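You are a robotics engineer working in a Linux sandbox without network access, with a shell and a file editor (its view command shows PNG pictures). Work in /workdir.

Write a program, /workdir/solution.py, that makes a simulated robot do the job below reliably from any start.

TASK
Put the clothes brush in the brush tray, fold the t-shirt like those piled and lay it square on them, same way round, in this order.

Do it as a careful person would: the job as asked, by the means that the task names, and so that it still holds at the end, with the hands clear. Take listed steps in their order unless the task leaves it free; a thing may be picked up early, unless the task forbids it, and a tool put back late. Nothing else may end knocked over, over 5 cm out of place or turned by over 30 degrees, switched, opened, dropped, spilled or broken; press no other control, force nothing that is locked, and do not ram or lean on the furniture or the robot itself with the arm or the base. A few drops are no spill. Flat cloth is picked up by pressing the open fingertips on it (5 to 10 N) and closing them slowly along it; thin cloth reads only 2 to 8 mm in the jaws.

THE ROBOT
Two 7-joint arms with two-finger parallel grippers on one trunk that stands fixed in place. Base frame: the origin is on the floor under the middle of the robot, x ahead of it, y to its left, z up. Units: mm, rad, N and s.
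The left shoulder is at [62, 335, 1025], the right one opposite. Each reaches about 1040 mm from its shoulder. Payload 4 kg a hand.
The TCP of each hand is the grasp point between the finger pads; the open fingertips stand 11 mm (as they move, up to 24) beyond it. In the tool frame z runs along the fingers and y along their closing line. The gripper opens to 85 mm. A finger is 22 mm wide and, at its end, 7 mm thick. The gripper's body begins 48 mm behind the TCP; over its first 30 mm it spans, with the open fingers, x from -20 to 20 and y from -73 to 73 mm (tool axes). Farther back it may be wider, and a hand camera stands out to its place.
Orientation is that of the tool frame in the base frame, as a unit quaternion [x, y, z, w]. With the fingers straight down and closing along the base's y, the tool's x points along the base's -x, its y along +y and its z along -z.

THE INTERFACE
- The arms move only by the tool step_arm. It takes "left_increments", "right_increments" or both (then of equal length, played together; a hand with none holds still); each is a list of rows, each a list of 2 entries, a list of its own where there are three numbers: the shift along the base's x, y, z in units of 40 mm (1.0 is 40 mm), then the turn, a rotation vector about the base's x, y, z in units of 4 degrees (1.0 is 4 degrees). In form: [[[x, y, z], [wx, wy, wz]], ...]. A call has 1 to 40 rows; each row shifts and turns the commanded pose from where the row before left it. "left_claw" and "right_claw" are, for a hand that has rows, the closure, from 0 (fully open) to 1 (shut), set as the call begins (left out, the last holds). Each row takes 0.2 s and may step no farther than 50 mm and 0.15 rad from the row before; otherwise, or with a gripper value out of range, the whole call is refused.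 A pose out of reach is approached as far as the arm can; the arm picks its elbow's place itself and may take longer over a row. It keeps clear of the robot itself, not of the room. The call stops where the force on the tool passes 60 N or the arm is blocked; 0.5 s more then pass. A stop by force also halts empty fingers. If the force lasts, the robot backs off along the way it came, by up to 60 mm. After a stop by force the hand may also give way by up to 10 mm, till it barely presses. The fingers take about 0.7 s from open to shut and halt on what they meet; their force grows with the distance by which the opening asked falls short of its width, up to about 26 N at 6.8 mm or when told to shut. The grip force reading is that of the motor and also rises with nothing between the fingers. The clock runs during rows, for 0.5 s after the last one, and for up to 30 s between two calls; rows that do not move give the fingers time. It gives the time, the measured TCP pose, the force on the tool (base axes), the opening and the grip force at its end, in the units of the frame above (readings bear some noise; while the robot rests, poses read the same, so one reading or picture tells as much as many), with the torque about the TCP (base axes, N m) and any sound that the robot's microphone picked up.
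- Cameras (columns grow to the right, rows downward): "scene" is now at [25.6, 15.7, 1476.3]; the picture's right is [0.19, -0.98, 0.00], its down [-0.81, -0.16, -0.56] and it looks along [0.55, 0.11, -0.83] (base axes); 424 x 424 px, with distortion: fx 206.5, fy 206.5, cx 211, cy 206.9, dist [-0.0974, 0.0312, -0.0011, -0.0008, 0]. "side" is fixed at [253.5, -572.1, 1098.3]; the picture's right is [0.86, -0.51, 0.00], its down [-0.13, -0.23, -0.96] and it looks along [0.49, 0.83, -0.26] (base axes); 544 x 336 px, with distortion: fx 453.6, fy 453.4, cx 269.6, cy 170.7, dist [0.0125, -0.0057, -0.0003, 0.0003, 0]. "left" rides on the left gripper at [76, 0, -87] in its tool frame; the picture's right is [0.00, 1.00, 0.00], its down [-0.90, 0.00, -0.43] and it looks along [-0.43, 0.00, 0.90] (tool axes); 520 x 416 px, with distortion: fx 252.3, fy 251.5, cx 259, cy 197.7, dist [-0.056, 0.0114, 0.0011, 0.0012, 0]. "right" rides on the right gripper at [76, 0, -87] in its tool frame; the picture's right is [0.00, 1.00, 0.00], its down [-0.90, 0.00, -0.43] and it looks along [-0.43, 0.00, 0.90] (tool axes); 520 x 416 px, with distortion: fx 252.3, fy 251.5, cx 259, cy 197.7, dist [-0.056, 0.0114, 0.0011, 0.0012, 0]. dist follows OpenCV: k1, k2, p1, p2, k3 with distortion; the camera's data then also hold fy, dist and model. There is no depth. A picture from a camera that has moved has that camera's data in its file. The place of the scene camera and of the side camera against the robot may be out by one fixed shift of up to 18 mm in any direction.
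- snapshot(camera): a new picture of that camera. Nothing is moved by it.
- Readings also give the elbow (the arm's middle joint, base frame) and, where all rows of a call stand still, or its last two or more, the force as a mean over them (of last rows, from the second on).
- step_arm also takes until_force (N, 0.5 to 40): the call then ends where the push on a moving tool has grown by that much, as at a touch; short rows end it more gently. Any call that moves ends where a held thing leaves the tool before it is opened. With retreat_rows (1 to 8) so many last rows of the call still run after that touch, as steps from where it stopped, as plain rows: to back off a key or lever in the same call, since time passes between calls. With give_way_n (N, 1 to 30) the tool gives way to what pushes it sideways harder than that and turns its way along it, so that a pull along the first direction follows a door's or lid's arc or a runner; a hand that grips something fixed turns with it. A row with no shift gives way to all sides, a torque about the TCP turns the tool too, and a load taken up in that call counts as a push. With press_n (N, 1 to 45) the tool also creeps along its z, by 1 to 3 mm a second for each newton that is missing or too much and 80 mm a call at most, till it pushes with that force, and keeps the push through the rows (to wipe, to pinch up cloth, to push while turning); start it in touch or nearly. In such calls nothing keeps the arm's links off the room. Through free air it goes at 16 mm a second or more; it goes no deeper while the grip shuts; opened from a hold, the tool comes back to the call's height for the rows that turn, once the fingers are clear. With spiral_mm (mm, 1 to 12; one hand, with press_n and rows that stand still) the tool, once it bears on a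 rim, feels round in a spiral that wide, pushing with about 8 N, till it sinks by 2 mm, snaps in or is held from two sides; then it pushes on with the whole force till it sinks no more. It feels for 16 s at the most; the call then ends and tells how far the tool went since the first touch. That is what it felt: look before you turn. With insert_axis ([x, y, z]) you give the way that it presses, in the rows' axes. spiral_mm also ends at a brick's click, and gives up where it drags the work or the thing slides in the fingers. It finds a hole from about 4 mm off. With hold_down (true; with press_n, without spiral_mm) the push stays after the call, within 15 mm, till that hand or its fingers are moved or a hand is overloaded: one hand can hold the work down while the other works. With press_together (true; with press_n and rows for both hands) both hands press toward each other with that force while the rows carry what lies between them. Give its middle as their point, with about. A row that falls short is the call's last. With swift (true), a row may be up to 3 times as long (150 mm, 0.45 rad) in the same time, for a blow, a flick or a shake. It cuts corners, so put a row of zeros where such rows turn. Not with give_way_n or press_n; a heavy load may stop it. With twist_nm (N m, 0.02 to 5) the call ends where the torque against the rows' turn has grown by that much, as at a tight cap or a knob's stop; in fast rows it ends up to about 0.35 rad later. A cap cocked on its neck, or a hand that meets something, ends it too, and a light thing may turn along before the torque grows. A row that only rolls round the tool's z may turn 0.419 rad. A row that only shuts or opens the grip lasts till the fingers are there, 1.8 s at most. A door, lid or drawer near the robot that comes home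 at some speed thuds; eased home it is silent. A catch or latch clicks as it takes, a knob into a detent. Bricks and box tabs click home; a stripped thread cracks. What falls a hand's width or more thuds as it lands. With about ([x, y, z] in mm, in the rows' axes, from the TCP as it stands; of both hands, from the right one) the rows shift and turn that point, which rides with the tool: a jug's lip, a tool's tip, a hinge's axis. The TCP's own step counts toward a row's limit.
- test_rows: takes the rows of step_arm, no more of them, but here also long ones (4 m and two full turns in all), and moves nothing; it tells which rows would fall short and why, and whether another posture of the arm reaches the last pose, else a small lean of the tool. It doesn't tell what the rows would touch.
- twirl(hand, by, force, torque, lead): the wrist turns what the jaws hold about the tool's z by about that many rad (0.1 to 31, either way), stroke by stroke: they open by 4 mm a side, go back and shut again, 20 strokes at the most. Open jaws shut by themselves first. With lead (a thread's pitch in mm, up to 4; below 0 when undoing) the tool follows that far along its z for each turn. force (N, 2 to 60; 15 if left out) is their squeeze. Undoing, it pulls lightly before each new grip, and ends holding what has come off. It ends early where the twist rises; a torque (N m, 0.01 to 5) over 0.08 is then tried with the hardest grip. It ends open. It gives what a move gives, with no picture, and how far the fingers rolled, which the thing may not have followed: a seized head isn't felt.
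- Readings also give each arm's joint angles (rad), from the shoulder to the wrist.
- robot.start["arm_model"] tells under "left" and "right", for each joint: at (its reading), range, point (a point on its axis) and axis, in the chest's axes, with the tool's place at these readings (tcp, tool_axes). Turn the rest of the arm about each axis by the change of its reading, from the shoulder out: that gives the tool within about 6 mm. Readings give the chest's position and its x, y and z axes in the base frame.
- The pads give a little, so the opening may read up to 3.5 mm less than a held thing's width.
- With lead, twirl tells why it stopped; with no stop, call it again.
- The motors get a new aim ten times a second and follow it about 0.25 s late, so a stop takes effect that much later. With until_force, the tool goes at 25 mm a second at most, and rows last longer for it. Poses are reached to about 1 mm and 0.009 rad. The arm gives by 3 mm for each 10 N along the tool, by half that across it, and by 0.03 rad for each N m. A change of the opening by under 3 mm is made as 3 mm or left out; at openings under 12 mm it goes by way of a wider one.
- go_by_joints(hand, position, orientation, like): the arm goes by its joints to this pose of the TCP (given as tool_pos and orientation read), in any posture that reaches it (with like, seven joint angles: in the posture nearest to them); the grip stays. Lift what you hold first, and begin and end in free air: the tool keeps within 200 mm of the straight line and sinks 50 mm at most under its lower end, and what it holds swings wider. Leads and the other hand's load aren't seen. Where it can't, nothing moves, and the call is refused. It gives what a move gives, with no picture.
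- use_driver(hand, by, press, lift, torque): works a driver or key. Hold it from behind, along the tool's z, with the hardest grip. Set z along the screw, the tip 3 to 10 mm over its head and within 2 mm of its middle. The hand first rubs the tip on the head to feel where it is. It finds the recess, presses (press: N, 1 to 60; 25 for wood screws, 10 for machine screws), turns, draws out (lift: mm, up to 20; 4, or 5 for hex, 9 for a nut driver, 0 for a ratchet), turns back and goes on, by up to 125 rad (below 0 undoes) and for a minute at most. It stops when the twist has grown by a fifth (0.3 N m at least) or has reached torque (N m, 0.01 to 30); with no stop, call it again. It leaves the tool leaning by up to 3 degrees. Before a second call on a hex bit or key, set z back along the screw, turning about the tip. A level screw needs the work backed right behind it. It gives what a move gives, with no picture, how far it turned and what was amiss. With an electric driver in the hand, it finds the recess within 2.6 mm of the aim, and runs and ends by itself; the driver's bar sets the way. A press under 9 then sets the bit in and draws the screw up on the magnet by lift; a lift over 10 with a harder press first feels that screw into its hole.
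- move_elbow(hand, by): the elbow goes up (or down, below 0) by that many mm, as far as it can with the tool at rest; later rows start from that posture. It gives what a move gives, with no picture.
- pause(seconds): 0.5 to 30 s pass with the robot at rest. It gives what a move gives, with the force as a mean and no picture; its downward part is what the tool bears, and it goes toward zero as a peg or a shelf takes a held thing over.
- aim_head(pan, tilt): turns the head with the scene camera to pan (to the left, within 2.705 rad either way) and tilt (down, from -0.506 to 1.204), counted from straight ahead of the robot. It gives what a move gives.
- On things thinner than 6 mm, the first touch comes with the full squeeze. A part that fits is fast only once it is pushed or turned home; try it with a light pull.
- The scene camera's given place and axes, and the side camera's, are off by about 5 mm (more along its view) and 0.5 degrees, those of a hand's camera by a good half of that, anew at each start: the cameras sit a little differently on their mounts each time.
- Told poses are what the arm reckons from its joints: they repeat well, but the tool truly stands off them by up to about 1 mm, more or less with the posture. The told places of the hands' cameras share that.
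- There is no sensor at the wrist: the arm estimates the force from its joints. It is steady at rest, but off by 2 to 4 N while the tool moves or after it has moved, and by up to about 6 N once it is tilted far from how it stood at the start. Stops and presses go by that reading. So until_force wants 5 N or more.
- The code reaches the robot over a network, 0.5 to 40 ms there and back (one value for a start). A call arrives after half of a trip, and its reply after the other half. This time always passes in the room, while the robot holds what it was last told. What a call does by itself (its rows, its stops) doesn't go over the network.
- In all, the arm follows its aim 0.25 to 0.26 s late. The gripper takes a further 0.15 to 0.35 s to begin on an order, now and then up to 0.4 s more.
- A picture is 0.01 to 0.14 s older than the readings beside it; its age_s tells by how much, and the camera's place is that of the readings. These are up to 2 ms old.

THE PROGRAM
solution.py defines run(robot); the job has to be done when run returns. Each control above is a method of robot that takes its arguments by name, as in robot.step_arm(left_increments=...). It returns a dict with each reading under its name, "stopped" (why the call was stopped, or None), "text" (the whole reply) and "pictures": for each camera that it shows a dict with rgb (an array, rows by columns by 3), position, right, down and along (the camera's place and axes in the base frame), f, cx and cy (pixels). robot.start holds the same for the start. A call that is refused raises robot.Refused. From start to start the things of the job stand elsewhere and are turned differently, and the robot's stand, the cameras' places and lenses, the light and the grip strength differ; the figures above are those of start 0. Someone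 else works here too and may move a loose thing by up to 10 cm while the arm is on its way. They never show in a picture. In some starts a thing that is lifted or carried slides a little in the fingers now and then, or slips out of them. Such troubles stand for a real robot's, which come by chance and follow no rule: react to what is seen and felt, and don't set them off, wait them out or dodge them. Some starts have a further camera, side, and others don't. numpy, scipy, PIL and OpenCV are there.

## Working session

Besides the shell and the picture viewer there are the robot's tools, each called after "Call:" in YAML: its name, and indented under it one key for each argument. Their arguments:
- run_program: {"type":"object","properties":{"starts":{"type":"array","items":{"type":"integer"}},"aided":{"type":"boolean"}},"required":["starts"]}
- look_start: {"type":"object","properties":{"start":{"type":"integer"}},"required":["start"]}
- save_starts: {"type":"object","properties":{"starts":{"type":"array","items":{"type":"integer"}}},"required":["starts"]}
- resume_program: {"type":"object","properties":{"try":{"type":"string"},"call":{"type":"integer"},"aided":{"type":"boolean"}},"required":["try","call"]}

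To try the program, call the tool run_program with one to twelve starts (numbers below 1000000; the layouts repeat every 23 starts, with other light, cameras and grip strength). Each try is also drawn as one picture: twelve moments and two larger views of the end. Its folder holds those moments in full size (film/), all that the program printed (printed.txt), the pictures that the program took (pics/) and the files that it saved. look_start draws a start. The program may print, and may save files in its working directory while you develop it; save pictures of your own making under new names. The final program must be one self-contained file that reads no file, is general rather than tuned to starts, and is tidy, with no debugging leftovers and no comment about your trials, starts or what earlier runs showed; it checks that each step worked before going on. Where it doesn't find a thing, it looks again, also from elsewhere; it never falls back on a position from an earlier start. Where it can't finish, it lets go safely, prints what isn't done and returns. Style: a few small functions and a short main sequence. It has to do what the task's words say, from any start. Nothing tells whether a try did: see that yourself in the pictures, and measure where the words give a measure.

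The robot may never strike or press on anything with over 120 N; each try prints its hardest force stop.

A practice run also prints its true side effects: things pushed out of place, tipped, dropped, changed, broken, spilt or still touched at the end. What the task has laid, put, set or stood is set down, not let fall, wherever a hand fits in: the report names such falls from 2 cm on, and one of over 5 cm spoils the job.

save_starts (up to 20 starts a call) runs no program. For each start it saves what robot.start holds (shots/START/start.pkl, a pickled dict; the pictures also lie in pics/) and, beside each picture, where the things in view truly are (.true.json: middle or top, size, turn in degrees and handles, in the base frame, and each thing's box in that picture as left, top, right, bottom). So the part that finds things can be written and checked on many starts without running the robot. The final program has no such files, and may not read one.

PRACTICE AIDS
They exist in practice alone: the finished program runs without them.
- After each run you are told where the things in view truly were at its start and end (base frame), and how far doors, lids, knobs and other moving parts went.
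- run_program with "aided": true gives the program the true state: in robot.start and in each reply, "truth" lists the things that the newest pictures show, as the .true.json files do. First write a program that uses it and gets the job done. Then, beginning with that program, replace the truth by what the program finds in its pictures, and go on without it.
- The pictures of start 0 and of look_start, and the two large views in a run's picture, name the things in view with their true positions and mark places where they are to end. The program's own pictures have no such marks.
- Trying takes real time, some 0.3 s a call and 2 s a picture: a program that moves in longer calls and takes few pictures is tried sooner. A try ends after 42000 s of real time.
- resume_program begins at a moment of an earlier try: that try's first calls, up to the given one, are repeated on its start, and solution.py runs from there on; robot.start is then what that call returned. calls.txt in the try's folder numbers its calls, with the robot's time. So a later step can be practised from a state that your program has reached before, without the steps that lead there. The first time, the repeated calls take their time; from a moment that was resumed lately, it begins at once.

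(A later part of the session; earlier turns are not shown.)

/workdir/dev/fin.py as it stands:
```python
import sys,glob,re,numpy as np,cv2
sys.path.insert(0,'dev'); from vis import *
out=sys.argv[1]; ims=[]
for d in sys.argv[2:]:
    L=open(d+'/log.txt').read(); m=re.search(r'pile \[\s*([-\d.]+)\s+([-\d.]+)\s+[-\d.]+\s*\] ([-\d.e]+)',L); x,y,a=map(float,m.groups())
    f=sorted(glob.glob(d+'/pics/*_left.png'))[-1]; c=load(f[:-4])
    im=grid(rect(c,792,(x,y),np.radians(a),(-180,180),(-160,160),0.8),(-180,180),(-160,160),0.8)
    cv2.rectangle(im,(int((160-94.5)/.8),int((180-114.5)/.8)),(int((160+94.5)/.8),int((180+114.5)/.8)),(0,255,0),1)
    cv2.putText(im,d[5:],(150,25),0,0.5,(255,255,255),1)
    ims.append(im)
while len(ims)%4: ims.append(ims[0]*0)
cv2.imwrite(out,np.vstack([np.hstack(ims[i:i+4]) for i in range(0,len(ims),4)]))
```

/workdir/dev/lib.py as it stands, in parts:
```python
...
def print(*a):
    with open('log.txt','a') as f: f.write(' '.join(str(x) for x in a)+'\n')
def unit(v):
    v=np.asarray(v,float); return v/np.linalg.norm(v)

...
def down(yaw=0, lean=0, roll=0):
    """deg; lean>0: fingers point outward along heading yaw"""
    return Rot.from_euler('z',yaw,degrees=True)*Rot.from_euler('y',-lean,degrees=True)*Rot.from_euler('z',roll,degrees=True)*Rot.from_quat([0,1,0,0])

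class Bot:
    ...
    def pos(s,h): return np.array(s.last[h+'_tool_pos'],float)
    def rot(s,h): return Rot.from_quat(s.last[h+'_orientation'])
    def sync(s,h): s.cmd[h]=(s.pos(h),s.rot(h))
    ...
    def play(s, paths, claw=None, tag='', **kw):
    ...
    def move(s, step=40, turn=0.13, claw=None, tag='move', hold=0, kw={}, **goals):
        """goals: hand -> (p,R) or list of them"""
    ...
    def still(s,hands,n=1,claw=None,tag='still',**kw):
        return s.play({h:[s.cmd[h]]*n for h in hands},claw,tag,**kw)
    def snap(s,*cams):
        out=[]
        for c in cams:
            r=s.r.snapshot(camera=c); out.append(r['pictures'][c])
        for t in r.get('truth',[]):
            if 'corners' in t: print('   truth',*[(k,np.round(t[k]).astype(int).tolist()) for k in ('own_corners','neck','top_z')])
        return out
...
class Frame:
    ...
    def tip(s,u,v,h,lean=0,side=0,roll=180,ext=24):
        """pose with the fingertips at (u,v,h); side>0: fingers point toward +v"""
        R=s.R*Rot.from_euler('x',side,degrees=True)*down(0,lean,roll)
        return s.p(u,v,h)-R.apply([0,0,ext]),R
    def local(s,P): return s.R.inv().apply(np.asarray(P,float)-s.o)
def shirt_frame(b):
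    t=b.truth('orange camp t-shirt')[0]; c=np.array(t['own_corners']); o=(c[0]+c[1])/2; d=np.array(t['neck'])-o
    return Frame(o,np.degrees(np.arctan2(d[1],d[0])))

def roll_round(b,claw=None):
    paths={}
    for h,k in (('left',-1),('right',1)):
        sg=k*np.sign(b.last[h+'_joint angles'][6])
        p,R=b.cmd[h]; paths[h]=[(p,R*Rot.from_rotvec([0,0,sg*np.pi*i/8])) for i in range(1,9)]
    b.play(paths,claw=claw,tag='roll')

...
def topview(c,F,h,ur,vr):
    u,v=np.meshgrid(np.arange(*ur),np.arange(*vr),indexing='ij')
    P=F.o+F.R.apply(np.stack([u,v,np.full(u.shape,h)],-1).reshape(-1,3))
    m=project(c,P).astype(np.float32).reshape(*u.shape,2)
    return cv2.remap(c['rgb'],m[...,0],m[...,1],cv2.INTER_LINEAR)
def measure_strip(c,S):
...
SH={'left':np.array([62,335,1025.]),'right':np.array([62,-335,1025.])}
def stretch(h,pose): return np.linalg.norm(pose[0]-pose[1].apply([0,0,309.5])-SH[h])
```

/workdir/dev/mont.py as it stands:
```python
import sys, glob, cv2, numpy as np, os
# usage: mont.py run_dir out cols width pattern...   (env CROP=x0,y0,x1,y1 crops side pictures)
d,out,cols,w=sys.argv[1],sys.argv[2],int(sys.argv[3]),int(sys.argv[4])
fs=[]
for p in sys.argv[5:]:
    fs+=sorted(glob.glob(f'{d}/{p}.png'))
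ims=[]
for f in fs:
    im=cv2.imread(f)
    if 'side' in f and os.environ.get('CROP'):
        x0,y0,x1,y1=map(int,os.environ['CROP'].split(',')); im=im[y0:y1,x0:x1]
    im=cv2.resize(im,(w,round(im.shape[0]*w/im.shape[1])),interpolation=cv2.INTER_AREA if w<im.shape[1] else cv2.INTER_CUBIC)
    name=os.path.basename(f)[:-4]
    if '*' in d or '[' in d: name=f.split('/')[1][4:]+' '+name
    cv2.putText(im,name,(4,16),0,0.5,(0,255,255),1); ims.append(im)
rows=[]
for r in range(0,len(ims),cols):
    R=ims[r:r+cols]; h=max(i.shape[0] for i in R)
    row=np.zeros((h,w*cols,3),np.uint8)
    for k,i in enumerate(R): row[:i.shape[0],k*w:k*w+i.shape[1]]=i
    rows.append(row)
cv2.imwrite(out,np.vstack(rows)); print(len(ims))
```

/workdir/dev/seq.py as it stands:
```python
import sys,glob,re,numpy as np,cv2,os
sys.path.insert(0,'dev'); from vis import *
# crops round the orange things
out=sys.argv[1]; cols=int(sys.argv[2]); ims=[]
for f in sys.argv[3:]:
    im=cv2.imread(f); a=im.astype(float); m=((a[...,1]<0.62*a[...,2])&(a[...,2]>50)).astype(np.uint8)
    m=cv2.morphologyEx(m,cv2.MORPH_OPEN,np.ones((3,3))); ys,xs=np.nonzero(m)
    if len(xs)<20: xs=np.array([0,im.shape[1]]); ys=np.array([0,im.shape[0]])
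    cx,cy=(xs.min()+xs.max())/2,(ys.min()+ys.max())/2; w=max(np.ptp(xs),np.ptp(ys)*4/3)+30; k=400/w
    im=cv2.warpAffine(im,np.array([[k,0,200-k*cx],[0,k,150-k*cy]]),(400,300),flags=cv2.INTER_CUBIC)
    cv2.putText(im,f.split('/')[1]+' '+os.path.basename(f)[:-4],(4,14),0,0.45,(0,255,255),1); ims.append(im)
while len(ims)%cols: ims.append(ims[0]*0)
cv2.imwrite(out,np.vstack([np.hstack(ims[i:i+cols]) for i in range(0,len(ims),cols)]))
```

View /workdir/pics/m.png

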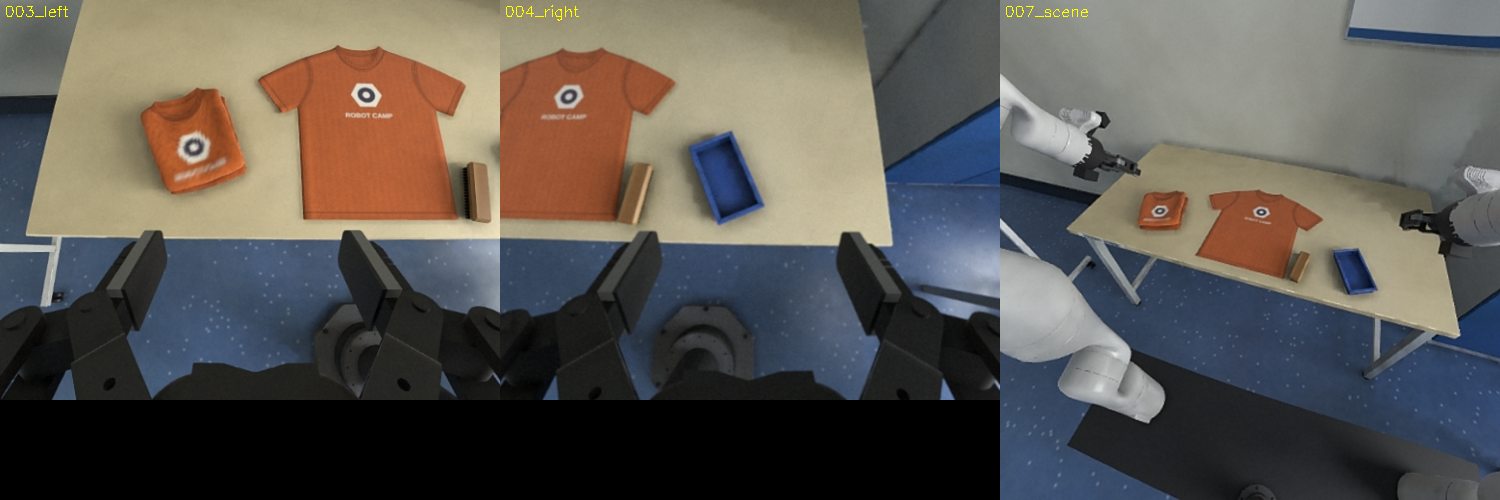

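```bash
cd /workdir; cat >> dev/lib.py <<'E'
FS={206.5:0,182.0:1,190.5:2,223.4:3,227.8:4,195.1:5,205.0:6,207.4:7,213.2:8,229.2:9,191.9:10,184.6:11,241.4:12,224.3:13,180.6:14,219.0:15,177.2:17,220.3:18,246.2:19,227.6:20,207.1:21,204.8:22}
def which(robot):
    k=FS[robot.start['pictures']['scene']['f']]
    if k==1 and shirt_frame(Bot(robot)).o[0]>520: k=16
    return k
def ext(w): return float(np.interp(w,[0,42,65,85],[24.5,22.6,18,11]))
def easy(hand,pose,lim=700,e=24):
    """turn about the fingertips toward the line from the shoulder till in reach"""
    p,R=pose; tip=p+R.apply([0,0,e]); ax=unit(np.cross(R.apply([0,0,1]),tip-SH[hand]))
    for a in np.arange(0,80,0.5):
        Q=Rot.from_rotvec(ax*np.radians(a))*R; q=tip-Q.apply([0,0,e])
        if stretch(hand,(q,Q))<=lim: return q,Q
    raise RuntimeError('far %s %s'%(hand,tip))
def hand(G,u,v,h,head=0,lean=0,fwd=0,side=0,e=24):
    R=G.R*Rot.from_euler('x',side,degrees=True)*Rot.from_euler('y',-fwd,degrees=True)*down(head,lean,180)
    return G.p(u,v,h)-R.apply([0,0,e]),R
def blend(A,B,k): return Frame(A.o+(B.o-A.o)*k,A.yaw+(B.yaw-A.yaw)*k)
def things(b,cam='right'): return b.r.snapshot(camera=cam)['truth']
def brush(b):
    TT=b.r.start['truth']
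    for n in range(3):
        t=[t for t in TT if t['name']=='clothes brush'][0]; B=Frame(t['centre'],t['yaw'])
        b.move(right=[B.tip(0,0,150,15)],claw=1-62/85,step=48); TT=things(b)
        t=[t for t in TT if t['name']=='clothes brush'][0]; B=Frame(t['centre'],t['yaw'])
        t=[t for t in TT+b.r.start['truth'] if 'top' in t and 'tray' in t['name']][0]; T=Frame(t['top'],t['yaw'])
        b.move(right=[B.tip(0,0,60,15),B.tip(0,0,11,15)],step=40)
        b.still(['right'],1,claw=1)
        b.move(right=[B.tip(0,0,50,15),T.tip(0,0,50,15),T.tip(0,0,25,15)],step=35,kw=dict(swift=False))
        if b.last['right_grip_width']>30: break
    b.move(right=[T.tip(0,0,10,15)],step=5,kw=dict(until_force=5))
    b.still(['right'],1,claw=1-50/85)
    b.move(right=[T.tip(0,0,200,15)],step=40)
    return T
def pile_frame(b,F):
    b.move(left=F.tip(120,330,280,15),step=48)
    t=max([t for t in things(b,'left') if t['name'].startswith('folded')],key=lambda t:t['centre'][2]); return Frame(t['centre'],t['yaw']+90)
def cloth_mask(im):
    im=im.astype(float); return ((im[...,1]<0.66*im[...,0])&(im[...,0]>40)).astype(np.uint8)
def measure_packet(c,K,h=14):
    m=cloth_mask(topview(c,K,h,(-170,170),(-150,150)))
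    cs=cv2.findContours(m,cv2.RETR_EXTERNAL,cv2.CHAIN_APPROX_NONE)[0]; k=max(cs,key=cv2.contourArea)
    m=cv2.drawContours(np.zeros_like(m),[k],-1,1,-1)
    rows=np.flatnonzero(m.sum(1)>90); a,z=rows[0],rows[-1]; us=np.arange(a+25,z-25)
    L=np.array([np.flatnonzero(m[u])[-1] for u in us])-150; R=np.array([np.flatnonzero(m[u])[0] for u in us])-150
    k=np.polyfit(us-(a+114),(L+R)/2,1); w=np.median(L-R)
    print('packet near',a-170,'len',z-a,np.flatnonzero(m.sum(1)>3)[-1]-a,'w',(L-R)[::30],'mid',k[1].round(),'turn',np.degrees(k[0]).round(1))
    return Frame(K.p(a+114-170,k[1],0),K.yaw+np.degrees(k[0])),w
E
cat > dev/e6.py <<'E'
DRY=True
LOW=45 if DRY else -99
def shut(b,hands,n=2,**k):
    if not DRY: b.still(hands,n,claw=1,press_n=7,tag='shut')
def sides(b,F,S,C=97,W=42):
    def pose(G,v,h,st=3,dv=0,dh=0):
        k=np.clip((h-12)/300,0,1); h=max(h,LOW)
        return easy('left',hand(G,388+st,v+dv,h+dh+3,fwd=46+8*k,side=-20*k)),easy('right',hand(G,35,v,h,fwd=20+22*k,side=22*k))
    def path(pts,**k):
        P=[pose(*p) for p in pts]
        return b.move(left=[p[0] for p in P],right=[p[1] for p in P],**k)
    path([(F,-C,150,0),(F,-C,40,0)],step=48,claw=1-W/85)
    path([(F,-C,5,0)],step=20)
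    shut(b,['left','right'])
    path([(F,-C,60,0)],step=30); b.sync('left'); b.sync('right')
    path([(blend(F,S,k),-C+40*k,60+295*k) for k in np.arange(1,9)/8],step=48)
    path([(S,-45,335),(S,93,191,3,-16,16),(S,-72,12)],step=28)
    b.still(['left','right'],1,claw=0.7)
    path([(S,-99,20),(S,-114,120)],step=30)
    b.move(left=S.tip(200,0,260,25),right=hand(S,60,-330,200,head=45,lean=40),step=48,claw=0)
def halve(b,S,K,um=213,W=42,vi=74,H=238):
    def pose(G,u,h,st=0,fwd=0,out=0):
        h=max(h,LOW)
        return easy('left',hand(G,u,vi+st+out,h,head=-70,lean=18,fwd=fwd)),easy('right',hand(G,u,-vi-st-out,h,head=55,lean=38,fwd=fwd*0.5))
    def path(pts,**k):
        P=[pose(*p) for p in pts]
        return b.move(left=[p[0] for p in P],right=[p[1] for p in P],**k)
    A=Frame(S.p(um,0,0),S.yaw); B=Frame(K.p(122,0,0),K.yaw)
    path([(A,0,130),(A,0,45)],step=48,claw=1-W/85)
    path([(A,0,9)],step=20)
    shut(b,['left','right'])
    path([(A,0,50,1)],step=25); b.sync('left'); b.sync('right')
    b.snap('side') if 'side' in b.r.start['pictures'] else 0
    path([(A,0,H,3)]+[(blend(A,B,k),0,H,3) for k in (.25,.5,.75,1)],step=30,tag='hang')
    b.snap('side') if 'side' in b.r.start['pictures'] else 0
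    path([(K,90,200,3,5),(K,10,120,3,20),(K,-95,24,2,40)],step=26,tag='lay')
    b.still(['left','right'],1,claw=1-30/85)
    path([(K,-120,40,2,40,20),(K,-130,120,2,20,50)],step=30)
    b.move(left=K.tip(-42,0,220,25),right=(np.array([500,-90,920.]),down(65,80,180)),step=48,claw=0)
def pull(b,K,w,P,tilt,W,H,gap=10):
    lean=18
    def grip(W,vin):
        """inner fingertip at vin, outer one on the table"""
        t=np.radians(tilt); h=W/2*np.sin(t)+7*np.sin(t)+11*np.sin(np.radians(lean))
        return hand(K,0,vin+W/2*np.cos(t),max(h,LOW),lean=lean,side=-tilt,e=ext(W))
    vin=w/2+gap-W*np.cos(np.radians(tilt))
    p,R=grip(W,vin)
    b.move(left=[(p+[0,0,100],R),(p+[0,0,30],R)],step=48,claw=1-W/85)
    b.move(left=(p+[0,0,2],R),step=14)
    b.snap('left')
    if not DRY:
        for a,c in ((W,W*0.7),(W*0.7,W*0.42),(W*0.42,0)):
            d=K.R.apply([0,-(a-max(c,10))/2,0]); q,Q=b.cmd['left']
            b.play({'left':[(q+d*k,Q) for k in (0,0.5,1)]},claw=1-c/85,press_n=7,tag='edge')
    b.snap('left','right')
    v0=K.local(b.pos('left')+b.rot('left').apply([0,0,24]))[1]
    b.move(left=easy('left',hand(K,0,v0+15,max(LOW,35),lean=lean,side=-25)),step=20); b.sync('left')
    at=lambda v,h,s=-35: easy('left',hand(P,0,v,h,lean=lean,side=s))
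    v0=P.local(K.p(0,v0+15,0))[1]
    b.move(left=[at((v0-120)/2,(35+H)/2),at(-120,H)],step=22,tag='rise'); b.snap('right','left')
    b.move(left=[at(-70,H),at(-20,H)],step=22,tag='climb'); b.snap('right','left')
    b.move(left=[at(30,(H+68)/2),at(74,68)],step=22,tag='on'); b.snap('right','left')
    b.still(['left'],1,claw=1-40/85)
    b.move(left=[at(100,75),at(110,150,-10),P.tip(-42,0,260,25)],step=30)
    b.still(['left'],1,claw=0)
    b.snap('right','left')
def run(robot):
    b=Bot(robot); F=shirt_frame(b); n=which(robot)
    tilt,W,H={0:(12,60,100),1:(0,60,100),7:(25,60,100),9:(12,80,100),11:(12,45,85),12:(25,45,115),14:(12,60,85),16:(35,50,100)}.get(n,(12,60,100)); print('variant',n,tilt,W,H)
    roll_round(b); P=pile_frame(b,F); print('pile',P.o,P.yaw); brush(b)
    S=Frame(F.p(0,np.clip(170-F.p(220,0,0)[1],-110,0),0),F.yaw)
    sides(b,F,S)
    if not DRY: S=measure_strip(b.snap('left')[0],S)
    K=Frame(P.p(0,-300,0),P.yaw); print('K',K.o,K.yaw)
    halve(b,S,K); w=186
    if not DRY: K,w=measure_packet(b.snap('right','left')[1],K)
    pull(b,K,w,P,tilt,W,H)
E
cat dev/lib.py dev/e6.py > solution.py
```

```text
(no output)
```

Call:
run_program:
  starts: [0,7,11]
  aided: true

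```text
start 0: the program ran to its end; ended at 66 s after 49 calls; force stops 0; side effects: none; picture: runs/012_start0/film.png
truly, at the start (base frame, mm): clothes brush middle [692.0, 77.0, 754.0], turned 13.0 degrees; brush tray top [717.0, -78.0, 744.0], turned 9.0 degrees; orange camp t-shirt middle [704.0, 292.0, 742.0], its own corners (two of the hem, then the upper outer ends) [[441.0, 403.0, 742.0], [515.0, 78.0, 742.0], [872.0, 71.0, 743.0], [760.0, 563.0, 743.0]], the middle of its top edge [901.0, 337.0, 742.0], 100% lying open; folded camp t-shirt middle [538.0, 631.0, 771.0], turned -90.0 degrees; folded camp t-shirt middle [537.0, 620.0, 750.0], turned -92.0 degrees; brush tray middle [717.0, -78.0, 754.0], turned 9.0 degrees
truly, at the end (base frame, mm): clothes brush middle [717.0, -77.0, 758.0], turned 9.0 degrees; brush tray top [717.0, -78.0, 744.0], turned 9.0 degrees; orange camp t-shirt middle [704.0, 292.0, 742.0], its own corners (two of the hem, then the upper outer ends) [[441.0, 403.0, 742.0], [515.0, 78.0, 742.0], [872.0, 71.0, 743.0], [760.0, 563.0, 743.0]], the middle of its top edge [901.0, 337.0, 742.0], 100% lying open; folded camp t-shirt middle [538.0, 631.0, 771.0], turned -90.0 degrees; folded camp t-shirt middle [537.0, 620.0, 750.0], turned -92.0 degrees; brush tray middle [717.0, -78.0, 754.0], turned 9.0 degrees

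start 7: the program ran to its end; ended at 74 s after 49 calls; force stops 0; side effects: none; picture: runs/012_start7/film.png
truly, at the start (base frame, mm): clothes brush middle [606.0, -19.0, 754.0], turned -17.0 degrees; brush tray top [659.0, -162.0, 744.0], turned -6.0 degrees; orange camp t-shirt middle [761.0, 212.0, 742.0], its own corners (two of the hem, then the upper outer ends) [[523.0, 370.0, 742.0], [536.0, 37.0, 742.0], [885.0, -35.0, 743.0], [866.0, 469.0, 743.0]], the middle of its top edge [963.0, 220.0, 742.0], 100% lying open; brush tray middle [659.0, -162.0, 754.0], turned -6.0 degrees; folded camp t-shirt middle [679.0, 577.0, 771.0], turned -86.0 degrees; folded camp t-shirt middle [678.0, 569.0, 750.0], turned -89.0 degrees
truly, at the end (base frame, mm): clothes brush middle [659.0, -162.0, 758.0], turned -6.0 degrees; brush tray top [659.0, -162.0, 744.0], turned -6.0 degrees; orange camp t-shirt middle [761.0, 212.0, 742.0], its own corners (two of the hem, then the upper outer ends) [[523.0, 370.0, 742.0], [536.0, 37.0, 742.0], [885.0, -35.0, 743.0], [866.0, 469.0, 743.0]], the middle of its top edge [963.0, 220.0, 742.0], 100% lying open; brush tray middle [659.0, -162.0, 754.0], turned -6.0 degrees; folded camp t-shirt middle [679.0, 577.0, 771.0], turned -86.0 degrees; folded camp t-shirt middle [678.0, 569.0, 750.0], turned -89.0 degrees

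start 11: the program ran to its end; ended at 71 s after 49 calls; force stops 0; side effects: none; picture: runs/012_start11/film.png
truly, at the start (base frame, mm): clothes brush middle [670.0, -102.0, 754.0], turned -3.0 degrees; brush tray top [715.0, -234.0, 744.0], turned -19.0 degrees; orange camp t-shirt middle [751.0, 144.0, 742.0], its own corners (two of the hem, then the upper outer ends) [[501.0, 282.0, 742.0], [540.0, -49.0, 742.0], [895.0, -94.0, 743.0], [835.0, 408.0, 743.0]], the middle of its top edge [952.0, 167.0, 742.0], 100% lying open; brush tray middle [715.0, -234.0, 754.0], turned -19.0 degrees; folded camp t-shirt middle [630.0, 507.0, 771.0], turned -103.0 degrees; folded camp t-shirt middle [626.0, 501.0, 750.0], turned -105.0 degrees
truly, at the end (base frame, mm): clothes brush middle [716.0, -234.0, 758.0], turned -19.0 degrees; orange camp t-shirt middle [751.0, 144.0, 742.0], its own corners (two of the hem, then the upper outer ends) [[501.0, 282.0, 742.0], [540.0, -49.0, 742.0], [895.0, -94.0, 743.0], [835.0, 408.0, 743.0]], the middle of its top edge [952.0, 167.0, 742.0], 100% lying open; folded camp t-shirt middle [630.0, 507.0, 771.0], turned -103.0 degrees; folded camp t-shirt middle [626.0, 501.0, 750.0], turned -105.0 degrees; brush tray middle [715.0, -234.0, 754.0], turned -19.0 degrees
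```

```bash
cd /workdir; cut -c1-170 runs/012_start7/log.txt | tail -32; python3 dev/mont.py runs/012_start7/film pics/m.png 6 260 '*'
```

```text
move t=25.6 wall=48  | l [902.8, 121.1, 818.3] F[2.0, -2.7, 1.3] w41.4 g0.1 | r [558.1, 105.8, 822.0] F[0.9, 0.2, -0.5] w42.2 g0.0
move t=28.4 wall=53  | l [904.2, 124.3, 1112.0] F[3.1, 0.4, 0.8] w41.4 g0.0 | r [552.9, 99.2, 1110.6] F[0.9, -3.2, -0.4] w42.2 g0.0
move t=32.5 wall=61  | l [907.3, 103.4, 806.1] F[3.4, -1.0, 1.0] w41.4 g0.1 | r [561.2, 91.0, 807.3] F[-0.3, -0.3, 0.9] w42.2 g0.1
still t=34.6 wall=64  | l [907.2, 103.7, 805.9] F[3.4, -0.8, 1.0] w25.5 g0.0 | r [561.2, 91.2, 807.4] F[-0.1, -0.2, 1.0] w25.9 g0.0
move t=35.9 wall=66  | l [907.0, 64.3, 878.8] F[2.6, -0.7, -0.4] w25.5 g0.0 | r [559.9, 45.1, 881.3] F[1.0, -0.5, 0.0] w25.9 g0.1
move t=39.0 wall=71  | l [720.9, 168.6, 1022.7] F[3.6, -0.2, 0.0] w85.1 g0.1 | r [594.0, -176.4, 957.9] F[-0.3, -2.0, 0.6] w85.1 g0.2
K [699.92694212 277.73078492 740.        ] 4.0
move t=42.6 wall=76  | l [739.3, 250.7, 808.1] F[1.1, 3.1, 0.0] w42.2 g0.0 | r [739.6, 83.9, 805.1] F[2.0, -1.7, -1.5] w42.5 g0.0
move t=43.4 wall=77  | l [739.4, 250.7, 808.4] F[1.1, 3.0, 0.0] w42.2 g0.1 | r [739.6, 84.0, 805.0] F[1.9, -1.5, -1.5] w42.5 g0.0
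move t=44.1 wall=78  | l [739.1, 252.2, 813.8] F[0.5, 1.8, 0.2] w42.2 g0.1 | r [739.4, 82.4, 809.7] F[1.2, -1.3, -2.5] w42.5 g0.0
   truth ('own_corners', [[523, 370, 742], [536, 37, 742], [885, -35, 743], [866, 469, 743]]) ('neck', [963, 220, 742]) ('top_z', 748)
hang t=47.7 wall=83  | l [808.3, 368.2, 999.3] F[1.3, 0.0, 0.5] w42.2 g0.0 | r [814.3, 195.9, 991.4] F[-0.2, -2.9, -1.4] w42.5 g0.1
   truth ('own_corners', [[523, 370, 742], [536, 37, 742], [885, -35, 743], [866, 469, 743]]) ('neck', [963, 220, 742]) ('top_z', 748)
lay t=51.7 wall=88  | l [582.6, 352.2, 800.7] F[2.8, -2.0, 2.5] w42.2 g0.1 | r [596.9, 182.5, 799.4] F[0.3, -1.7, 0.3] w42.5 g0.1
still t=52.9 wall=90  | l [582.6, 352.2, 800.7] F[3.2, -1.4, 2.2] w30.0 g0.2 | r [596.9, 182.5, 799.2] F[0.1, -1.8, 0.2] w30.3 g0.0
move t=55.6 wall=94  | l [551.1, 400.1, 880.3] F[1.1, 0.4, -0.3] w30.0 g0.0 | r [567.8, 131.3, 876.4] F[-0.2, -1.7, -0.9] w30.3 g0.1
move t=59.0 wall=99  | l [648.3, 274.1, 980.6] F[0.7, 0.2, -0.2] w85.1 g0.2 | r [500.0, -88.1, 919.2] F[1.7, -1.5, -0.7] w85.1 g0.1
move t=61.5 wall=104  | l [688.0, 359.4, 830.6] F[1.4, 0.6, 0.4] w60.3 g0.0
move t=62.4 wall=105  | l [688.6, 359.3, 802.7] F[1.5, 0.4, 0.9] w60.3 g0.1
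   truth ('own_corners', [[523, 370, 742], [536, 37, 742], [885, -35, 743], [866, 469, 743]]) ('neck', [963, 220, 742]) ('top_z', 748)
   truth ('own_corners', [[523, 370, 742], [536, 37, 742], [885, -35, 743], [866, 469, 743]]) ('neck', [963, 220, 742]) ('top_z', 748)
move t=63.4 wall=109  | l [685.7, 372.5, 805.4] F[1.6, -0.6, -0.9] w60.3 g0.0
rise t=65.2 wall=112  | l [679.4, 470.2, 858.4] F[2.7, 0.7, -1.2] w60.3 g0.1
   truth ('own_corners', [[523, 370, 742], [536, 37, 742], [885, -35, 743], [866, 469, 743]]) ('neck', [963, 220, 742]) ('top_z', 748)
climb t=67.0 wall=117  | l [672.1, 569.4, 858.6] F[2.0, 1.6, -0.3] w60.3 g0.1
   truth ('own_corners', [[523, 370, 742], [536, 37, 742], [885, -35, 743], [866, 469, 743]]) ('neck', [963, 220, 742]) ('top_z', 748)
on t=68.8 wall=121  | l [666.0, 662.8, 826.4] F[-0.7, 0.6, 0.7] w60.3 g0.1
   truth ('own_corners', [[523, 370, 742], [536, 37, 742], [885, -35, 743], [866, 469, 743]]) ('neck', [963, 220, 742]) ('top_z', 748)
still t=70.0 wall=124  | l [665.8, 663.2, 826.4] F[1.7, 0.2, 0.6] w40.3 g0.0
move t=72.7 wall=129  | l [626.8, 573.2, 1021.1] F[1.5, 1.6, 0.8] w40.3 g0.1
still t=74.3 wall=132  | l [627.1, 572.8, 1021.4] F[1.8, -0.1, 0.4] w85.1 g0.1
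   truth ('own_corners', [[523, 370, 742], [536, 37, 742], [885, -35, 743], [866, 469, 743]]) ('neck', [963, 220, 742]) ('top_z', 748)
12
```

View /workdir/pics/m.png

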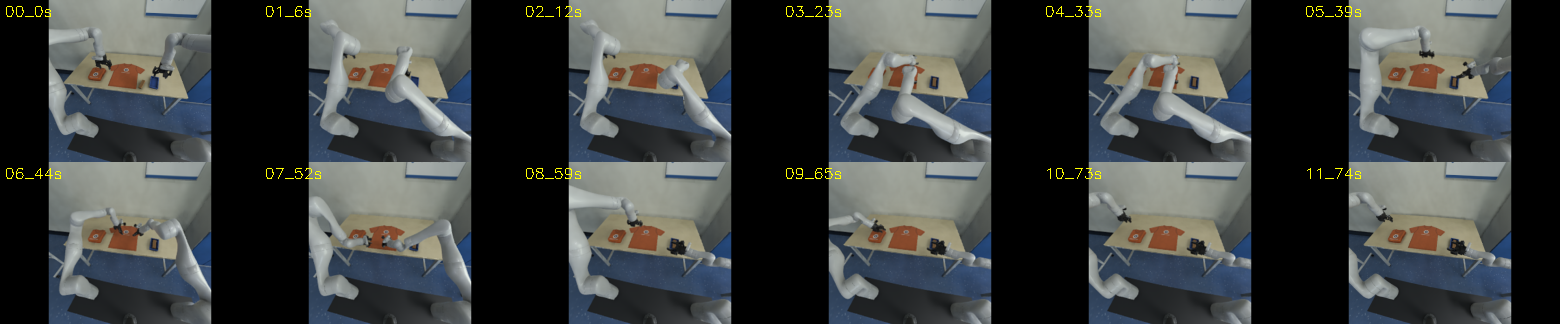

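```bash
cd /workdir; sed -i 's/^DRY=True/DRY=False/' dev/e6.py; cat dev/lib.py dev/e6.py > solution.py
```

```text
(no output)
```

Call:
run_program:
  starts: [0,1,7,9,11,12,14,16]
  aided: true

```text
start 0: the program ran to its end; ended at 86 s after 57 calls; force stops 0; side effects: none; picture: runs/013_start0/film.png
truly, at the start (base frame, mm): clothes brush middle [692.0, 77.0, 754.0], turned 13.0 degrees; brush tray top [717.0, -78.0, 744.0], turned 9.0 degrees; orange camp t-shirt middle [704.0, 292.0, 742.0], its own corners (two of the hem, then the upper outer ends) [[441.0, 403.0, 742.0], [515.0, 78.0, 742.0], [872.0, 71.0, 743.0], [760.0, 563.0, 743.0]], the middle of its top edge [901.0, 337.0, 742.0], 100% lying open; folded camp t-shirt middle [538.0, 631.0, 771.0], turned -90.0 degrees; folded camp t-shirt middle [537.0, 620.0, 750.0], turned -92.0 degrees; brush tray middle [717.0, -78.0, 754.0], turned 9.0 degrees
truly, at the end (base frame, mm): clothes brush middle [718.0, -77.0, 758.0], turned 9.0 degrees; brush tray top [717.0, -78.0, 744.0], turned 9.0 degrees; orange camp t-shirt middle [529.0, 625.0, 792.0], its own corners (two of the hem, then the upper outer ends) [[600.0, 715.0, 785.0], [590.0, 521.0, 752.0], [598.0, 609.0, 783.0], [575.0, 644.0, 788.0]], the middle of its top edge [645.0, 649.0, 784.0], 33% lying open; folded camp t-shirt middle [538.0, 648.0, 771.0], turned -91.0 degrees; brush tray middle [717.0, -78.0, 754.0], turned 9.0 degrees; folded camp t-shirt middle [536.0, 628.0, 750.0], turned -92.0 degrees

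start 1: the program ran to its end; ended at 94 s after 57 calls; force stops 0; side effects: none; picture: runs/013_start1/film.png
truly, at the start (base frame, mm): clothes brush middle [637.0, -26.0, 754.0], turned -10.0 degrees; brush tray top [696.0, -207.0, 744.0], turned 29.0 degrees; orange camp t-shirt middle [745.0, 199.0, 742.0], its own corners (two of the hem, then the upper outer ends) [[502.0, 349.0, 742.0], [526.0, 16.0, 742.0], [877.0, -45.0, 743.0], [842.0, 458.0, 743.0]], the middle of its top edge [947.0, 213.0, 742.0], 100% lying open; brush tray middle [696.0, -207.0, 754.0], turned 29.0 degrees
truly, at the end (base frame, mm): clothes brush middle [696.0, -206.0, 758.0], turned 29.0 degrees; brush tray top [696.0, -207.0, 744.0], turned 29.0 degrees; orange camp t-shirt middle [606.0, 596.0, 791.0], its own corners (two of the hem, then the upper outer ends) [[660.0, 667.0, 790.0], [696.0, 464.0, 742.0], [681.0, 561.0, 791.0], [654.0, 618.0, 791.0]], the middle of its top edge [705.0, 647.0, 784.0], 35% lying open; folded camp t-shirt middle [612.0, 612.0, 771.0], turned -86.0 degrees; folded camp t-shirt middle [611.0, 602.0, 750.0], turned -89.0 degrees; brush tray middle [696.0, -207.0, 754.0], turned 29.0 degrees

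start 7: the program ran to its end; ended at 95 s after 57 calls; force stops 0; side effects: none; picture: runs/013_start7/film.png
truly, at the start (base frame, mm): clothes brush middle [606.0, -19.0, 754.0], turned -17.0 degrees; brush tray top [659.0, -162.0, 744.0], turned -6.0 degrees; orange camp t-shirt middle [761.0, 212.0, 742.0], its own corners (two of the hem, then the upper outer ends) [[523.0, 370.0, 742.0], [536.0, 37.0, 742.0], [885.0, -35.0, 743.0], [866.0, 469.0, 743.0]], the middle of its top edge [963.0, 220.0, 742.0], 100% lying open; brush tray middle [659.0, -162.0, 754.0], turned -6.0 degrees; folded camp t-shirt middle [679.0, 577.0, 771.0], turned -86.0 degrees; folded camp t-shirt middle [678.0, 569.0, 750.0], turned -89.0 degrees
truly, at the end (base frame, mm): clothes brush middle [659.0, -162.0, 758.0], turned -6.0 degrees; brush tray top [659.0, -162.0, 744.0], turned -6.0 degrees; orange camp t-shirt middle [672.0, 535.0, 782.0], its own corners (two of the hem, then the upper outer ends) [[682.0, 657.0, 788.0], [716.0, 421.0, 747.0], [734.0, 492.0, 775.0], [712.0, 640.0, 783.0]], the middle of its top edge [782.0, 477.0, 768.0], 39% lying open; brush tray middle [659.0, -162.0, 754.0], turned -6.0 degrees; folded camp t-shirt middle [678.0, 588.0, 771.0], turned -86.0 degrees; folded camp t-shirt middle [678.0, 570.0, 750.0], turned -89.0 degrees

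start 9: the program ran to its end; ended at 91 s after 57 calls; force stops 0; side effects: none; picture: runs/013_start9/film.png
truly, at the start (base frame, mm): clothes brush middle [579.0, -31.0, 754.0], turned -4.0 degrees; brush tray top [696.0, -195.0, 744.0], turned -14.0 degrees; orange camp t-shirt middle [737.0, 196.0, 742.0], its own corners (two of the hem, then the upper outer ends) [[494.0, 345.0, 742.0], [518.0, 13.0, 742.0], [870.0, -48.0, 743.0], [834.0, 456.0, 743.0]], the middle of its top edge [940.0, 210.0, 742.0], 100% lying open; brush tray middle [696.0, -195.0, 754.0], turned -14.0 degrees; folded camp t-shirt middle [637.0, 567.0, 771.0], turned -99.0 degrees; folded camp t-shirt middle [634.0, 557.0, 750.0], turned -101.0 degrees
truly, at the end (base frame, mm): clothes brush middle [697.0, -196.0, 758.0], turned -14.0 degrees; orange camp t-shirt middle [631.0, 549.0, 790.0], its own corners (two of the hem, then the upper outer ends) [[681.0, 620.0, 798.0], [666.0, 424.0, 742.0], [691.0, 503.0, 790.0], [680.0, 613.0, 789.0]], the middle of its top edge [739.0, 492.0, 782.0], 36% lying open; folded camp t-shirt middle [637.0, 567.0, 771.0], turned -99.0 degrees; folded camp t-shirt middle [634.0, 557.0, 750.0], turned -101.0 degrees; brush tray middle [696.0, -195.0, 754.0], turned -14.0 degrees

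start 11: the program ran to its end; ended at 87 s after 57 calls; force stops 0; side effects: none; picture: runs/013_start11/film.png
truly, at the start (base frame, mm): clothes brush middle [670.0, -102.0, 754.0], turned -3.0 degrees; brush tray top [715.0, -234.0, 744.0], turned -19.0 degrees; orange camp t-shirt middle [751.0, 144.0, 742.0], its own corners (two of the hem, then the upper outer ends) [[501.0, 282.0, 742.0], [540.0, -49.0, 742.0], [895.0, -94.0, 743.0], [835.0, 408.0, 743.0]], the middle of its top edge [952.0, 167.0, 742.0], 100% lying open; brush tray middle [715.0, -234.0, 754.0], turned -19.0 degrees; folded camp t-shirt middle [630.0, 507.0, 771.0], turned -103.0 degrees; folded camp t-shirt middle [626.0, 501.0, 750.0], turned -105.0 degrees
truly, at the end (base frame, mm): clothes brush middle [716.0, -234.0, 758.0], turned -19.0 degrees; orange camp t-shirt middle [620.0, 471.0, 784.0], its own corners (two of the hem, then the upper outer ends) [[662.0, 549.0, 783.0], [642.0, 351.0, 747.0], [683.0, 419.0, 782.0], [687.0, 477.0, 782.0]], the middle of its top edge [737.0, 438.0, 777.0], 33% lying open; folded camp t-shirt middle [636.0, 526.0, 771.0], turned -105.0 degrees; folded camp t-shirt middle [628.0, 509.0, 750.0], turned -105.0 degrees; brush tray middle [715.0, -234.0, 754.0], turned -19.0 degrees

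start 12: the program ran to its end; ended at 98 s after 57 calls; force stops 0; side effects: none; picture: runs/013_start12/film.png
truly, at the start (base frame, mm): clothes brush middle [677.0, -49.0, 754.0], turned 8.0 degrees; brush tray top [701.0, -202.0, 744.0], turned 38.0 degrees; orange camp t-shirt middle [749.0, 189.0, 742.0], its own corners (two of the hem, then the upper outer ends) [[496.0, 322.0, 742.0], [542.0, -8.0, 742.0], [897.0, -45.0, 743.0], [828.0, 455.0, 743.0]], the middle of its top edge [950.0, 217.0, 742.0], 100% lying open; brush tray middle [701.0, -202.0, 754.0], turned 38.0 degrees; folded camp t-shirt middle [648.0, 581.0, 771.0], turned -93.0 degrees; folded camp t-shirt middle [646.0, 568.0, 750.0], turned -95.0 degrees
truly, at the end (base frame, mm): clothes brush middle [701.0, -202.0, 758.0], turned 38.0 degrees; brush tray top [701.0, -202.0, 744.0], turned 38.0 degrees; orange camp t-shirt middle [643.0, 491.0, 777.0], its own corners (two of the hem, then the upper outer ends) [[722.0, 474.0, 741.0], [631.0, 337.0, 742.0], [697.0, 407.0, 743.0], [658.0, 591.0, 794.0]], the middle of its top edge [740.0, 463.0, 782.0], 38% lying open; folded camp t-shirt middle [648.0, 581.0, 771.0], turned -93.0 degrees; folded camp t-shirt middle [646.0, 568.0, 750.0], turned -95.0 degrees; brush tray middle [701.0, -202.0, 754.0], turned 38.0 degrees

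start 14: the program crashed; ended at 34 s after 15 calls; force stops 0; side effects: camp tee is still touched; picture: runs/013_start14/film.png
truly, at the start (base frame, mm): clothes brush middle [688.0, -88.0, 754.0], turned 13.0 degrees; brush tray top [720.0, -232.0, 744.0], turned -34.0 degrees; orange camp t-shirt middle [760.0, 140.0, 742.0], its own corners (two of the hem, then the upper outer ends) [[531.0, 310.0, 742.0], [526.0, -23.0, 742.0], [871.0, -114.0, 743.0], [879.0, 391.0, 743.0]], the middle of its top edge [963.0, 137.0, 742.0], 100% lying open; brush tray middle [720.0, -232.0, 754.0], turned -34.0 degrees; folded camp t-shirt middle [658.0, 522.0, 771.0], turned -86.0 degrees; folded camp t-shirt middle [660.0, 517.0, 750.0], turned -88.0 degrees
truly, at the end (base frame, mm): clothes brush middle [720.0, -232.0, 758.0], turned -34.0 degrees; brush tray top [720.0, -232.0, 744.0], turned -34.0 degrees; orange camp t-shirt middle [760.0, 128.0, 751.0], its own corners (two of the hem, then the upper outer ends) [[535.0, 286.0, 742.0], [531.0, 52.0, 747.0], [868.0, -76.0, 742.0], [885.0, 358.0, 742.0]], the middle of its top edge [959.0, 101.0, 742.0], 86% lying open; brush tray middle [720.0, -232.0, 754.0], turned -34.0 degrees
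Traceback (most recent call last):
  File "solution.py", line 235, in run
    sides(b,F,S)
    ~~~~~^^^^^^^
  File "solution.py", line 178, in sides
    path([(F,-C,60,0)],step=30); b.sync('left'); b.sync('right')
    ~~~~^^^^^^^^^^^^^^^^^^^^^^^
  File "solution.py", line 174, in path
    return b.move(left=[p[0] for p in P],right=[p[1] for p in P],**k)
           ~~~~~~^^^^^^^^^^^^^^^^^^^^^^^^^^^^^^^^^^^^^^^^^^^^^^^^^^^^
  File "solution.py", line 61, in move
    return s.play(paths,claw,tag,**kw)
           ~~~~~~^^^^^^^^^^^^^^^^^^^^^
  File "solution.py", line 44, in play
    print(s.last['text']); raise RuntimeError('short '+h+' '+tag)
                           ^^^^^^^^^^^^^^^^^^^^^^^^^^^^^^^^^^^^^^
RuntimeError: short left move

start 16: the program ran to its end; ended at 100 s after 57 calls; force stops 0; side effects: none; picture: runs/013_start16/film.png
truly, at the start (base frame, mm): clothes brush middle [708.0, -63.0, 754.0], turned -11.0 degrees; brush tray top [637.0, -230.0, 744.0], turned 21.0 degrees; orange camp t-shirt middle [757.0, 180.0, 742.0], its own corners (two of the hem, then the upper outer ends) [[517.0, 335.0, 742.0], [533.0, 3.0, 742.0], [883.0, -67.0, 743.0], [860.0, 437.0, 743.0]], the middle of its top edge [959.0, 189.0, 742.0], 100% lying open; folded camp t-shirt middle [627.0, 537.0, 771.0], turned -91.0 degrees; brush tray middle [637.0, -230.0, 754.0], turned 21.0 degrees; folded camp t-shirt middle [626.0, 525.0, 750.0], turned -94.0 degrees
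truly, at the end (base frame, mm): clothes brush middle [637.0, -230.0, 758.0], turned 21.0 degrees; brush tray top [637.0, -230.0, 744.0], turned 21.0 degrees; orange camp t-shirt middle [612.0, 523.0, 788.0], its own corners (two of the hem, then the upper outer ends) [[698.0, 571.0, 787.0], [670.0, 418.0, 742.0], [681.0, 475.0, 785.0], [672.0, 525.0, 788.0]], the middle of its top edge [727.0, 534.0, 785.0], 34% lying open; folded camp t-shirt middle [628.0, 545.0, 771.0], turned -93.0 degrees; brush tray middle [637.0, -230.0, 754.0], turned 21.0 degrees; folded camp t-shirt middle [626.0, 526.0, 750.0], turned -94.0 degrees
```

```bash
cd /workdir; for n in 0 1 7 9 11 12 16; do grep -E 'variant|strip|packet' runs/013_start$n/log.txt; grep -E '^(edge|shut)' runs/013_start$n/log.txt | grep -oE ' w[0-9.]+' | tr '\n' ' '; echo; done; python3 dev/fin.py pics/f.png runs/013_start{0,1,7,9,11,12,16};  python3 dev/seq.py pics/s.png 4 $(ls runs/013_start1/pics/0[2-7]*.png | sort)
```

```text
variant 0 12 60 100
strip hem 5 len 446 edges {20: (93, -84, 177), 80: (92, -84, 176), 150: (93, -87, 180), 220: (95, -90, 185), 280: (93, -92, 185), 340: (92, -94, 186), 390: (91, -97, 188)}
packet near -102 len 217 230 w [201 213 215 229 241 245] mid -6.0 turn 1.4
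 w4.0  w4.4  w6.0  w4.0  w42.8  w24.8  w8.0 
variant 1 0 60 100
strip hem 9 len 435 edges {20: (90, -89, 179), 80: (92, -88, 180), 150: (94, -88, 182), 220: (98, -89, 187), 280: (95, -90, 185), 340: (94, -90, 184), 390: (94, -94, 188)}
packet near -103 len 207 220 w [194 218 230 241 249 249] mid -13.0 turn 2.2
 w4.0  w3.2  w4.0  w4.0  w42.0  w23.5  w6.0 
variant 7 25 60 100
strip hem 5 len 435 edges {20: (94, -94, 188), 80: (92, -92, 184), 150: (90, -90, 180), 220: (87, -91, 178), 280: (85, -92, 177), 340: (81, -93, 174), 390: (75, -90, 165)}
packet near -114 len 226 232 w [212 240 258 266 270 269] mid -0.0 turn 5.0
 w3.3  w3.3  w2.2  w3.7  w42.2  w24.8  w8.1 
variant 9 12 80 100
strip hem 5 len 439 edges {20: (86, -91, 177), 80: (87, -87, 174), 150: (90, -89, 179), 220: (93, -91, 184), 280: (90, -91, 181), 340: (89, -91, 180), 390: (89, -96, 185)}
packet near -110 len 222 231 w [203 243 265 284 282 282] mid 2.0 turn 6.3
 w3.9  w3.6  w2.4  w4.8  w56.4  w33.3  w7.5 
variant 11 12 45 85
strip hem 0 len 439 edges {20: (112, -95, 207), 80: (103, -92, 195), 150: (90, -89, 179), 220: (90, -88, 178), 280: (89, -90, 179), 340: (88, -92, 180), 390: (79, -89, 168)}
packet near -108 len 226 237 w [204 215 223 245 259 268] mid 2.0 turn 5.0
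 w4.3  w3.5  w3.1  w3.9  w31.6  w19.1  w3.1 
variant 12 25 45 115
strip hem 8 len 434 edges {20: (101, -87, 188), 80: (101, -92, 193), 150: (98, -92, 190), 220: (95, -92, 187), 280: (93, -91, 184), 340: (89, -91, 180), 390: (85, -93, 178)}
packet near -108 len 221 229 w [223 248 262 265 281 283] mid -1.0 turn 8.8
 w4.8  w3.6  w2.1  w2.9  w31.2  w19.6  w3.6 
variant 16 35 50 100
strip hem 7 len 436 edges {20: (91, -91, 182), 80: (91, -86, 177), 150: (92, -84, 176), 220: (93, -85, 178), 280: (92, -88, 180), 340: (93, -91, 184), 390: (90, -94, 184)}
packet near -108 len 211 223 w [205 225 238 243 248 257] mid -8.0 turn 4.6
 w4.0  w4.0  w6.0  w3.6  w34.8  w19.9  w4.8 
```

View /workdir/pics/s.png

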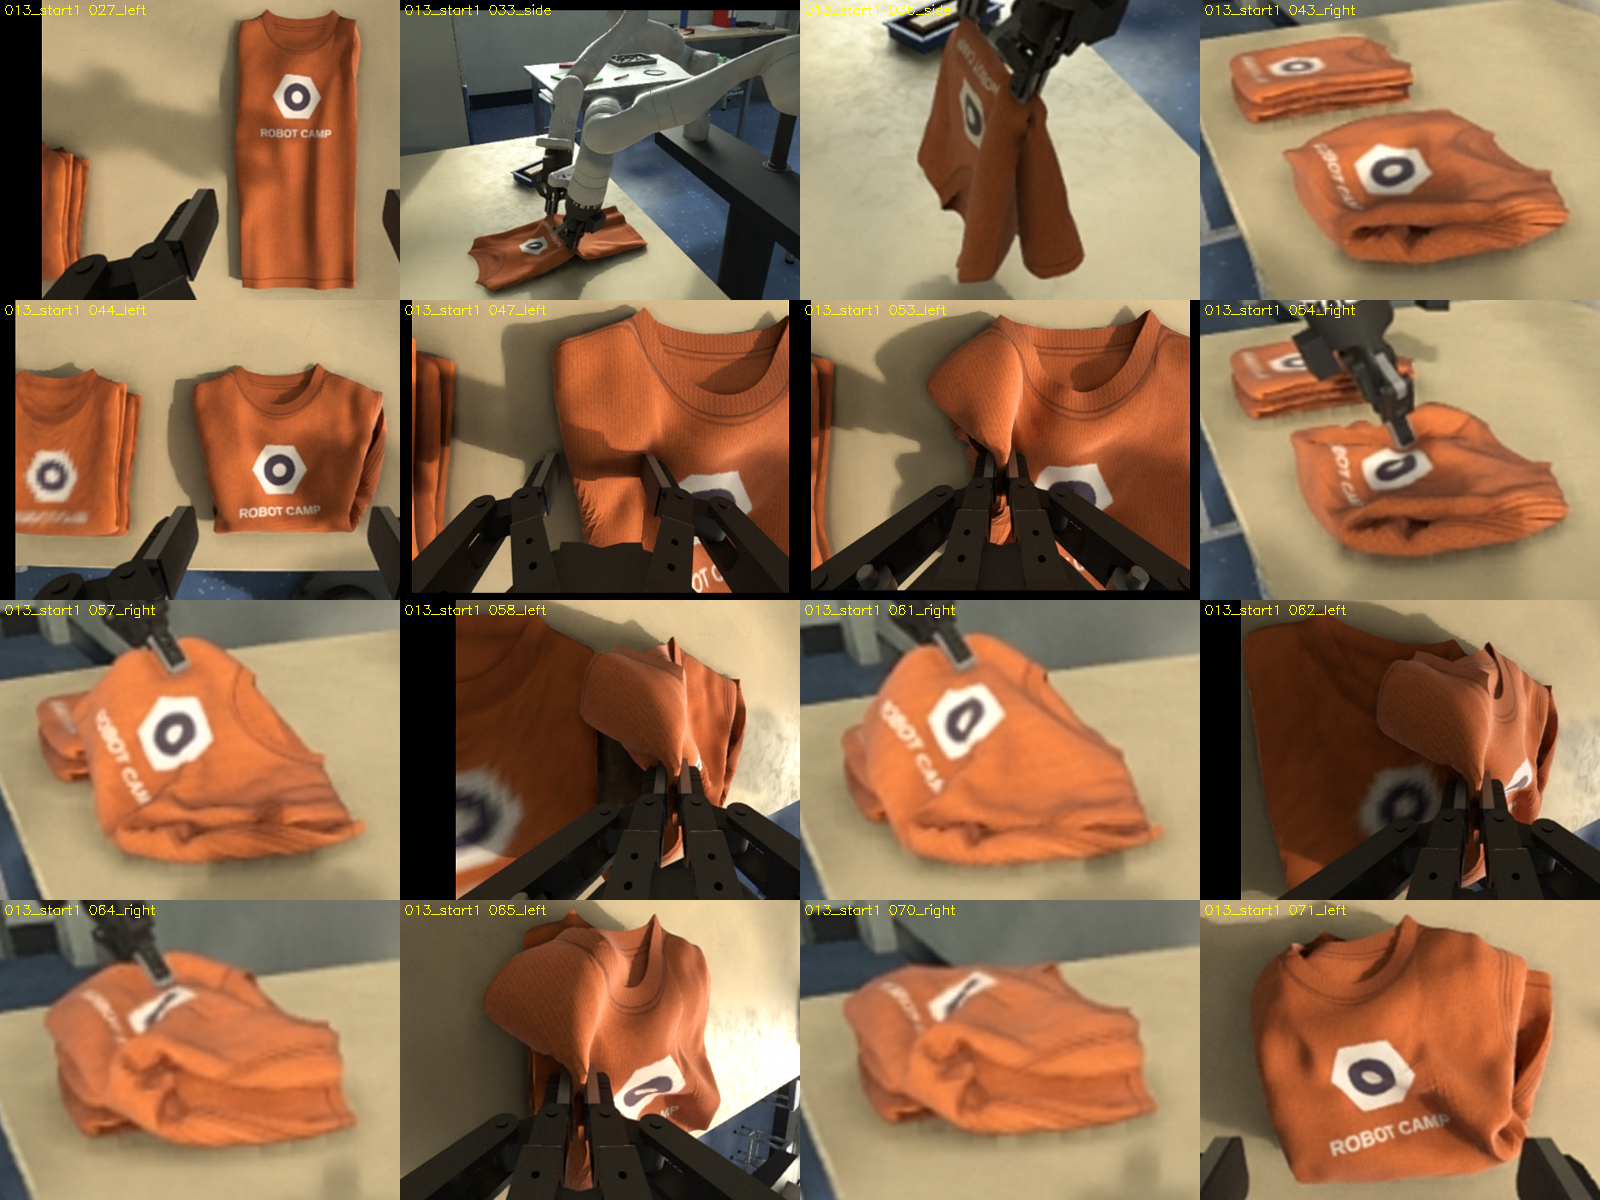

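```bash
cd /workdir; python3 dev/seq.py pics/s.png 4 $(ls runs/008_start2/pics/0[2-6]*.png | sort | tail -12)
```

```text
(no output)
```

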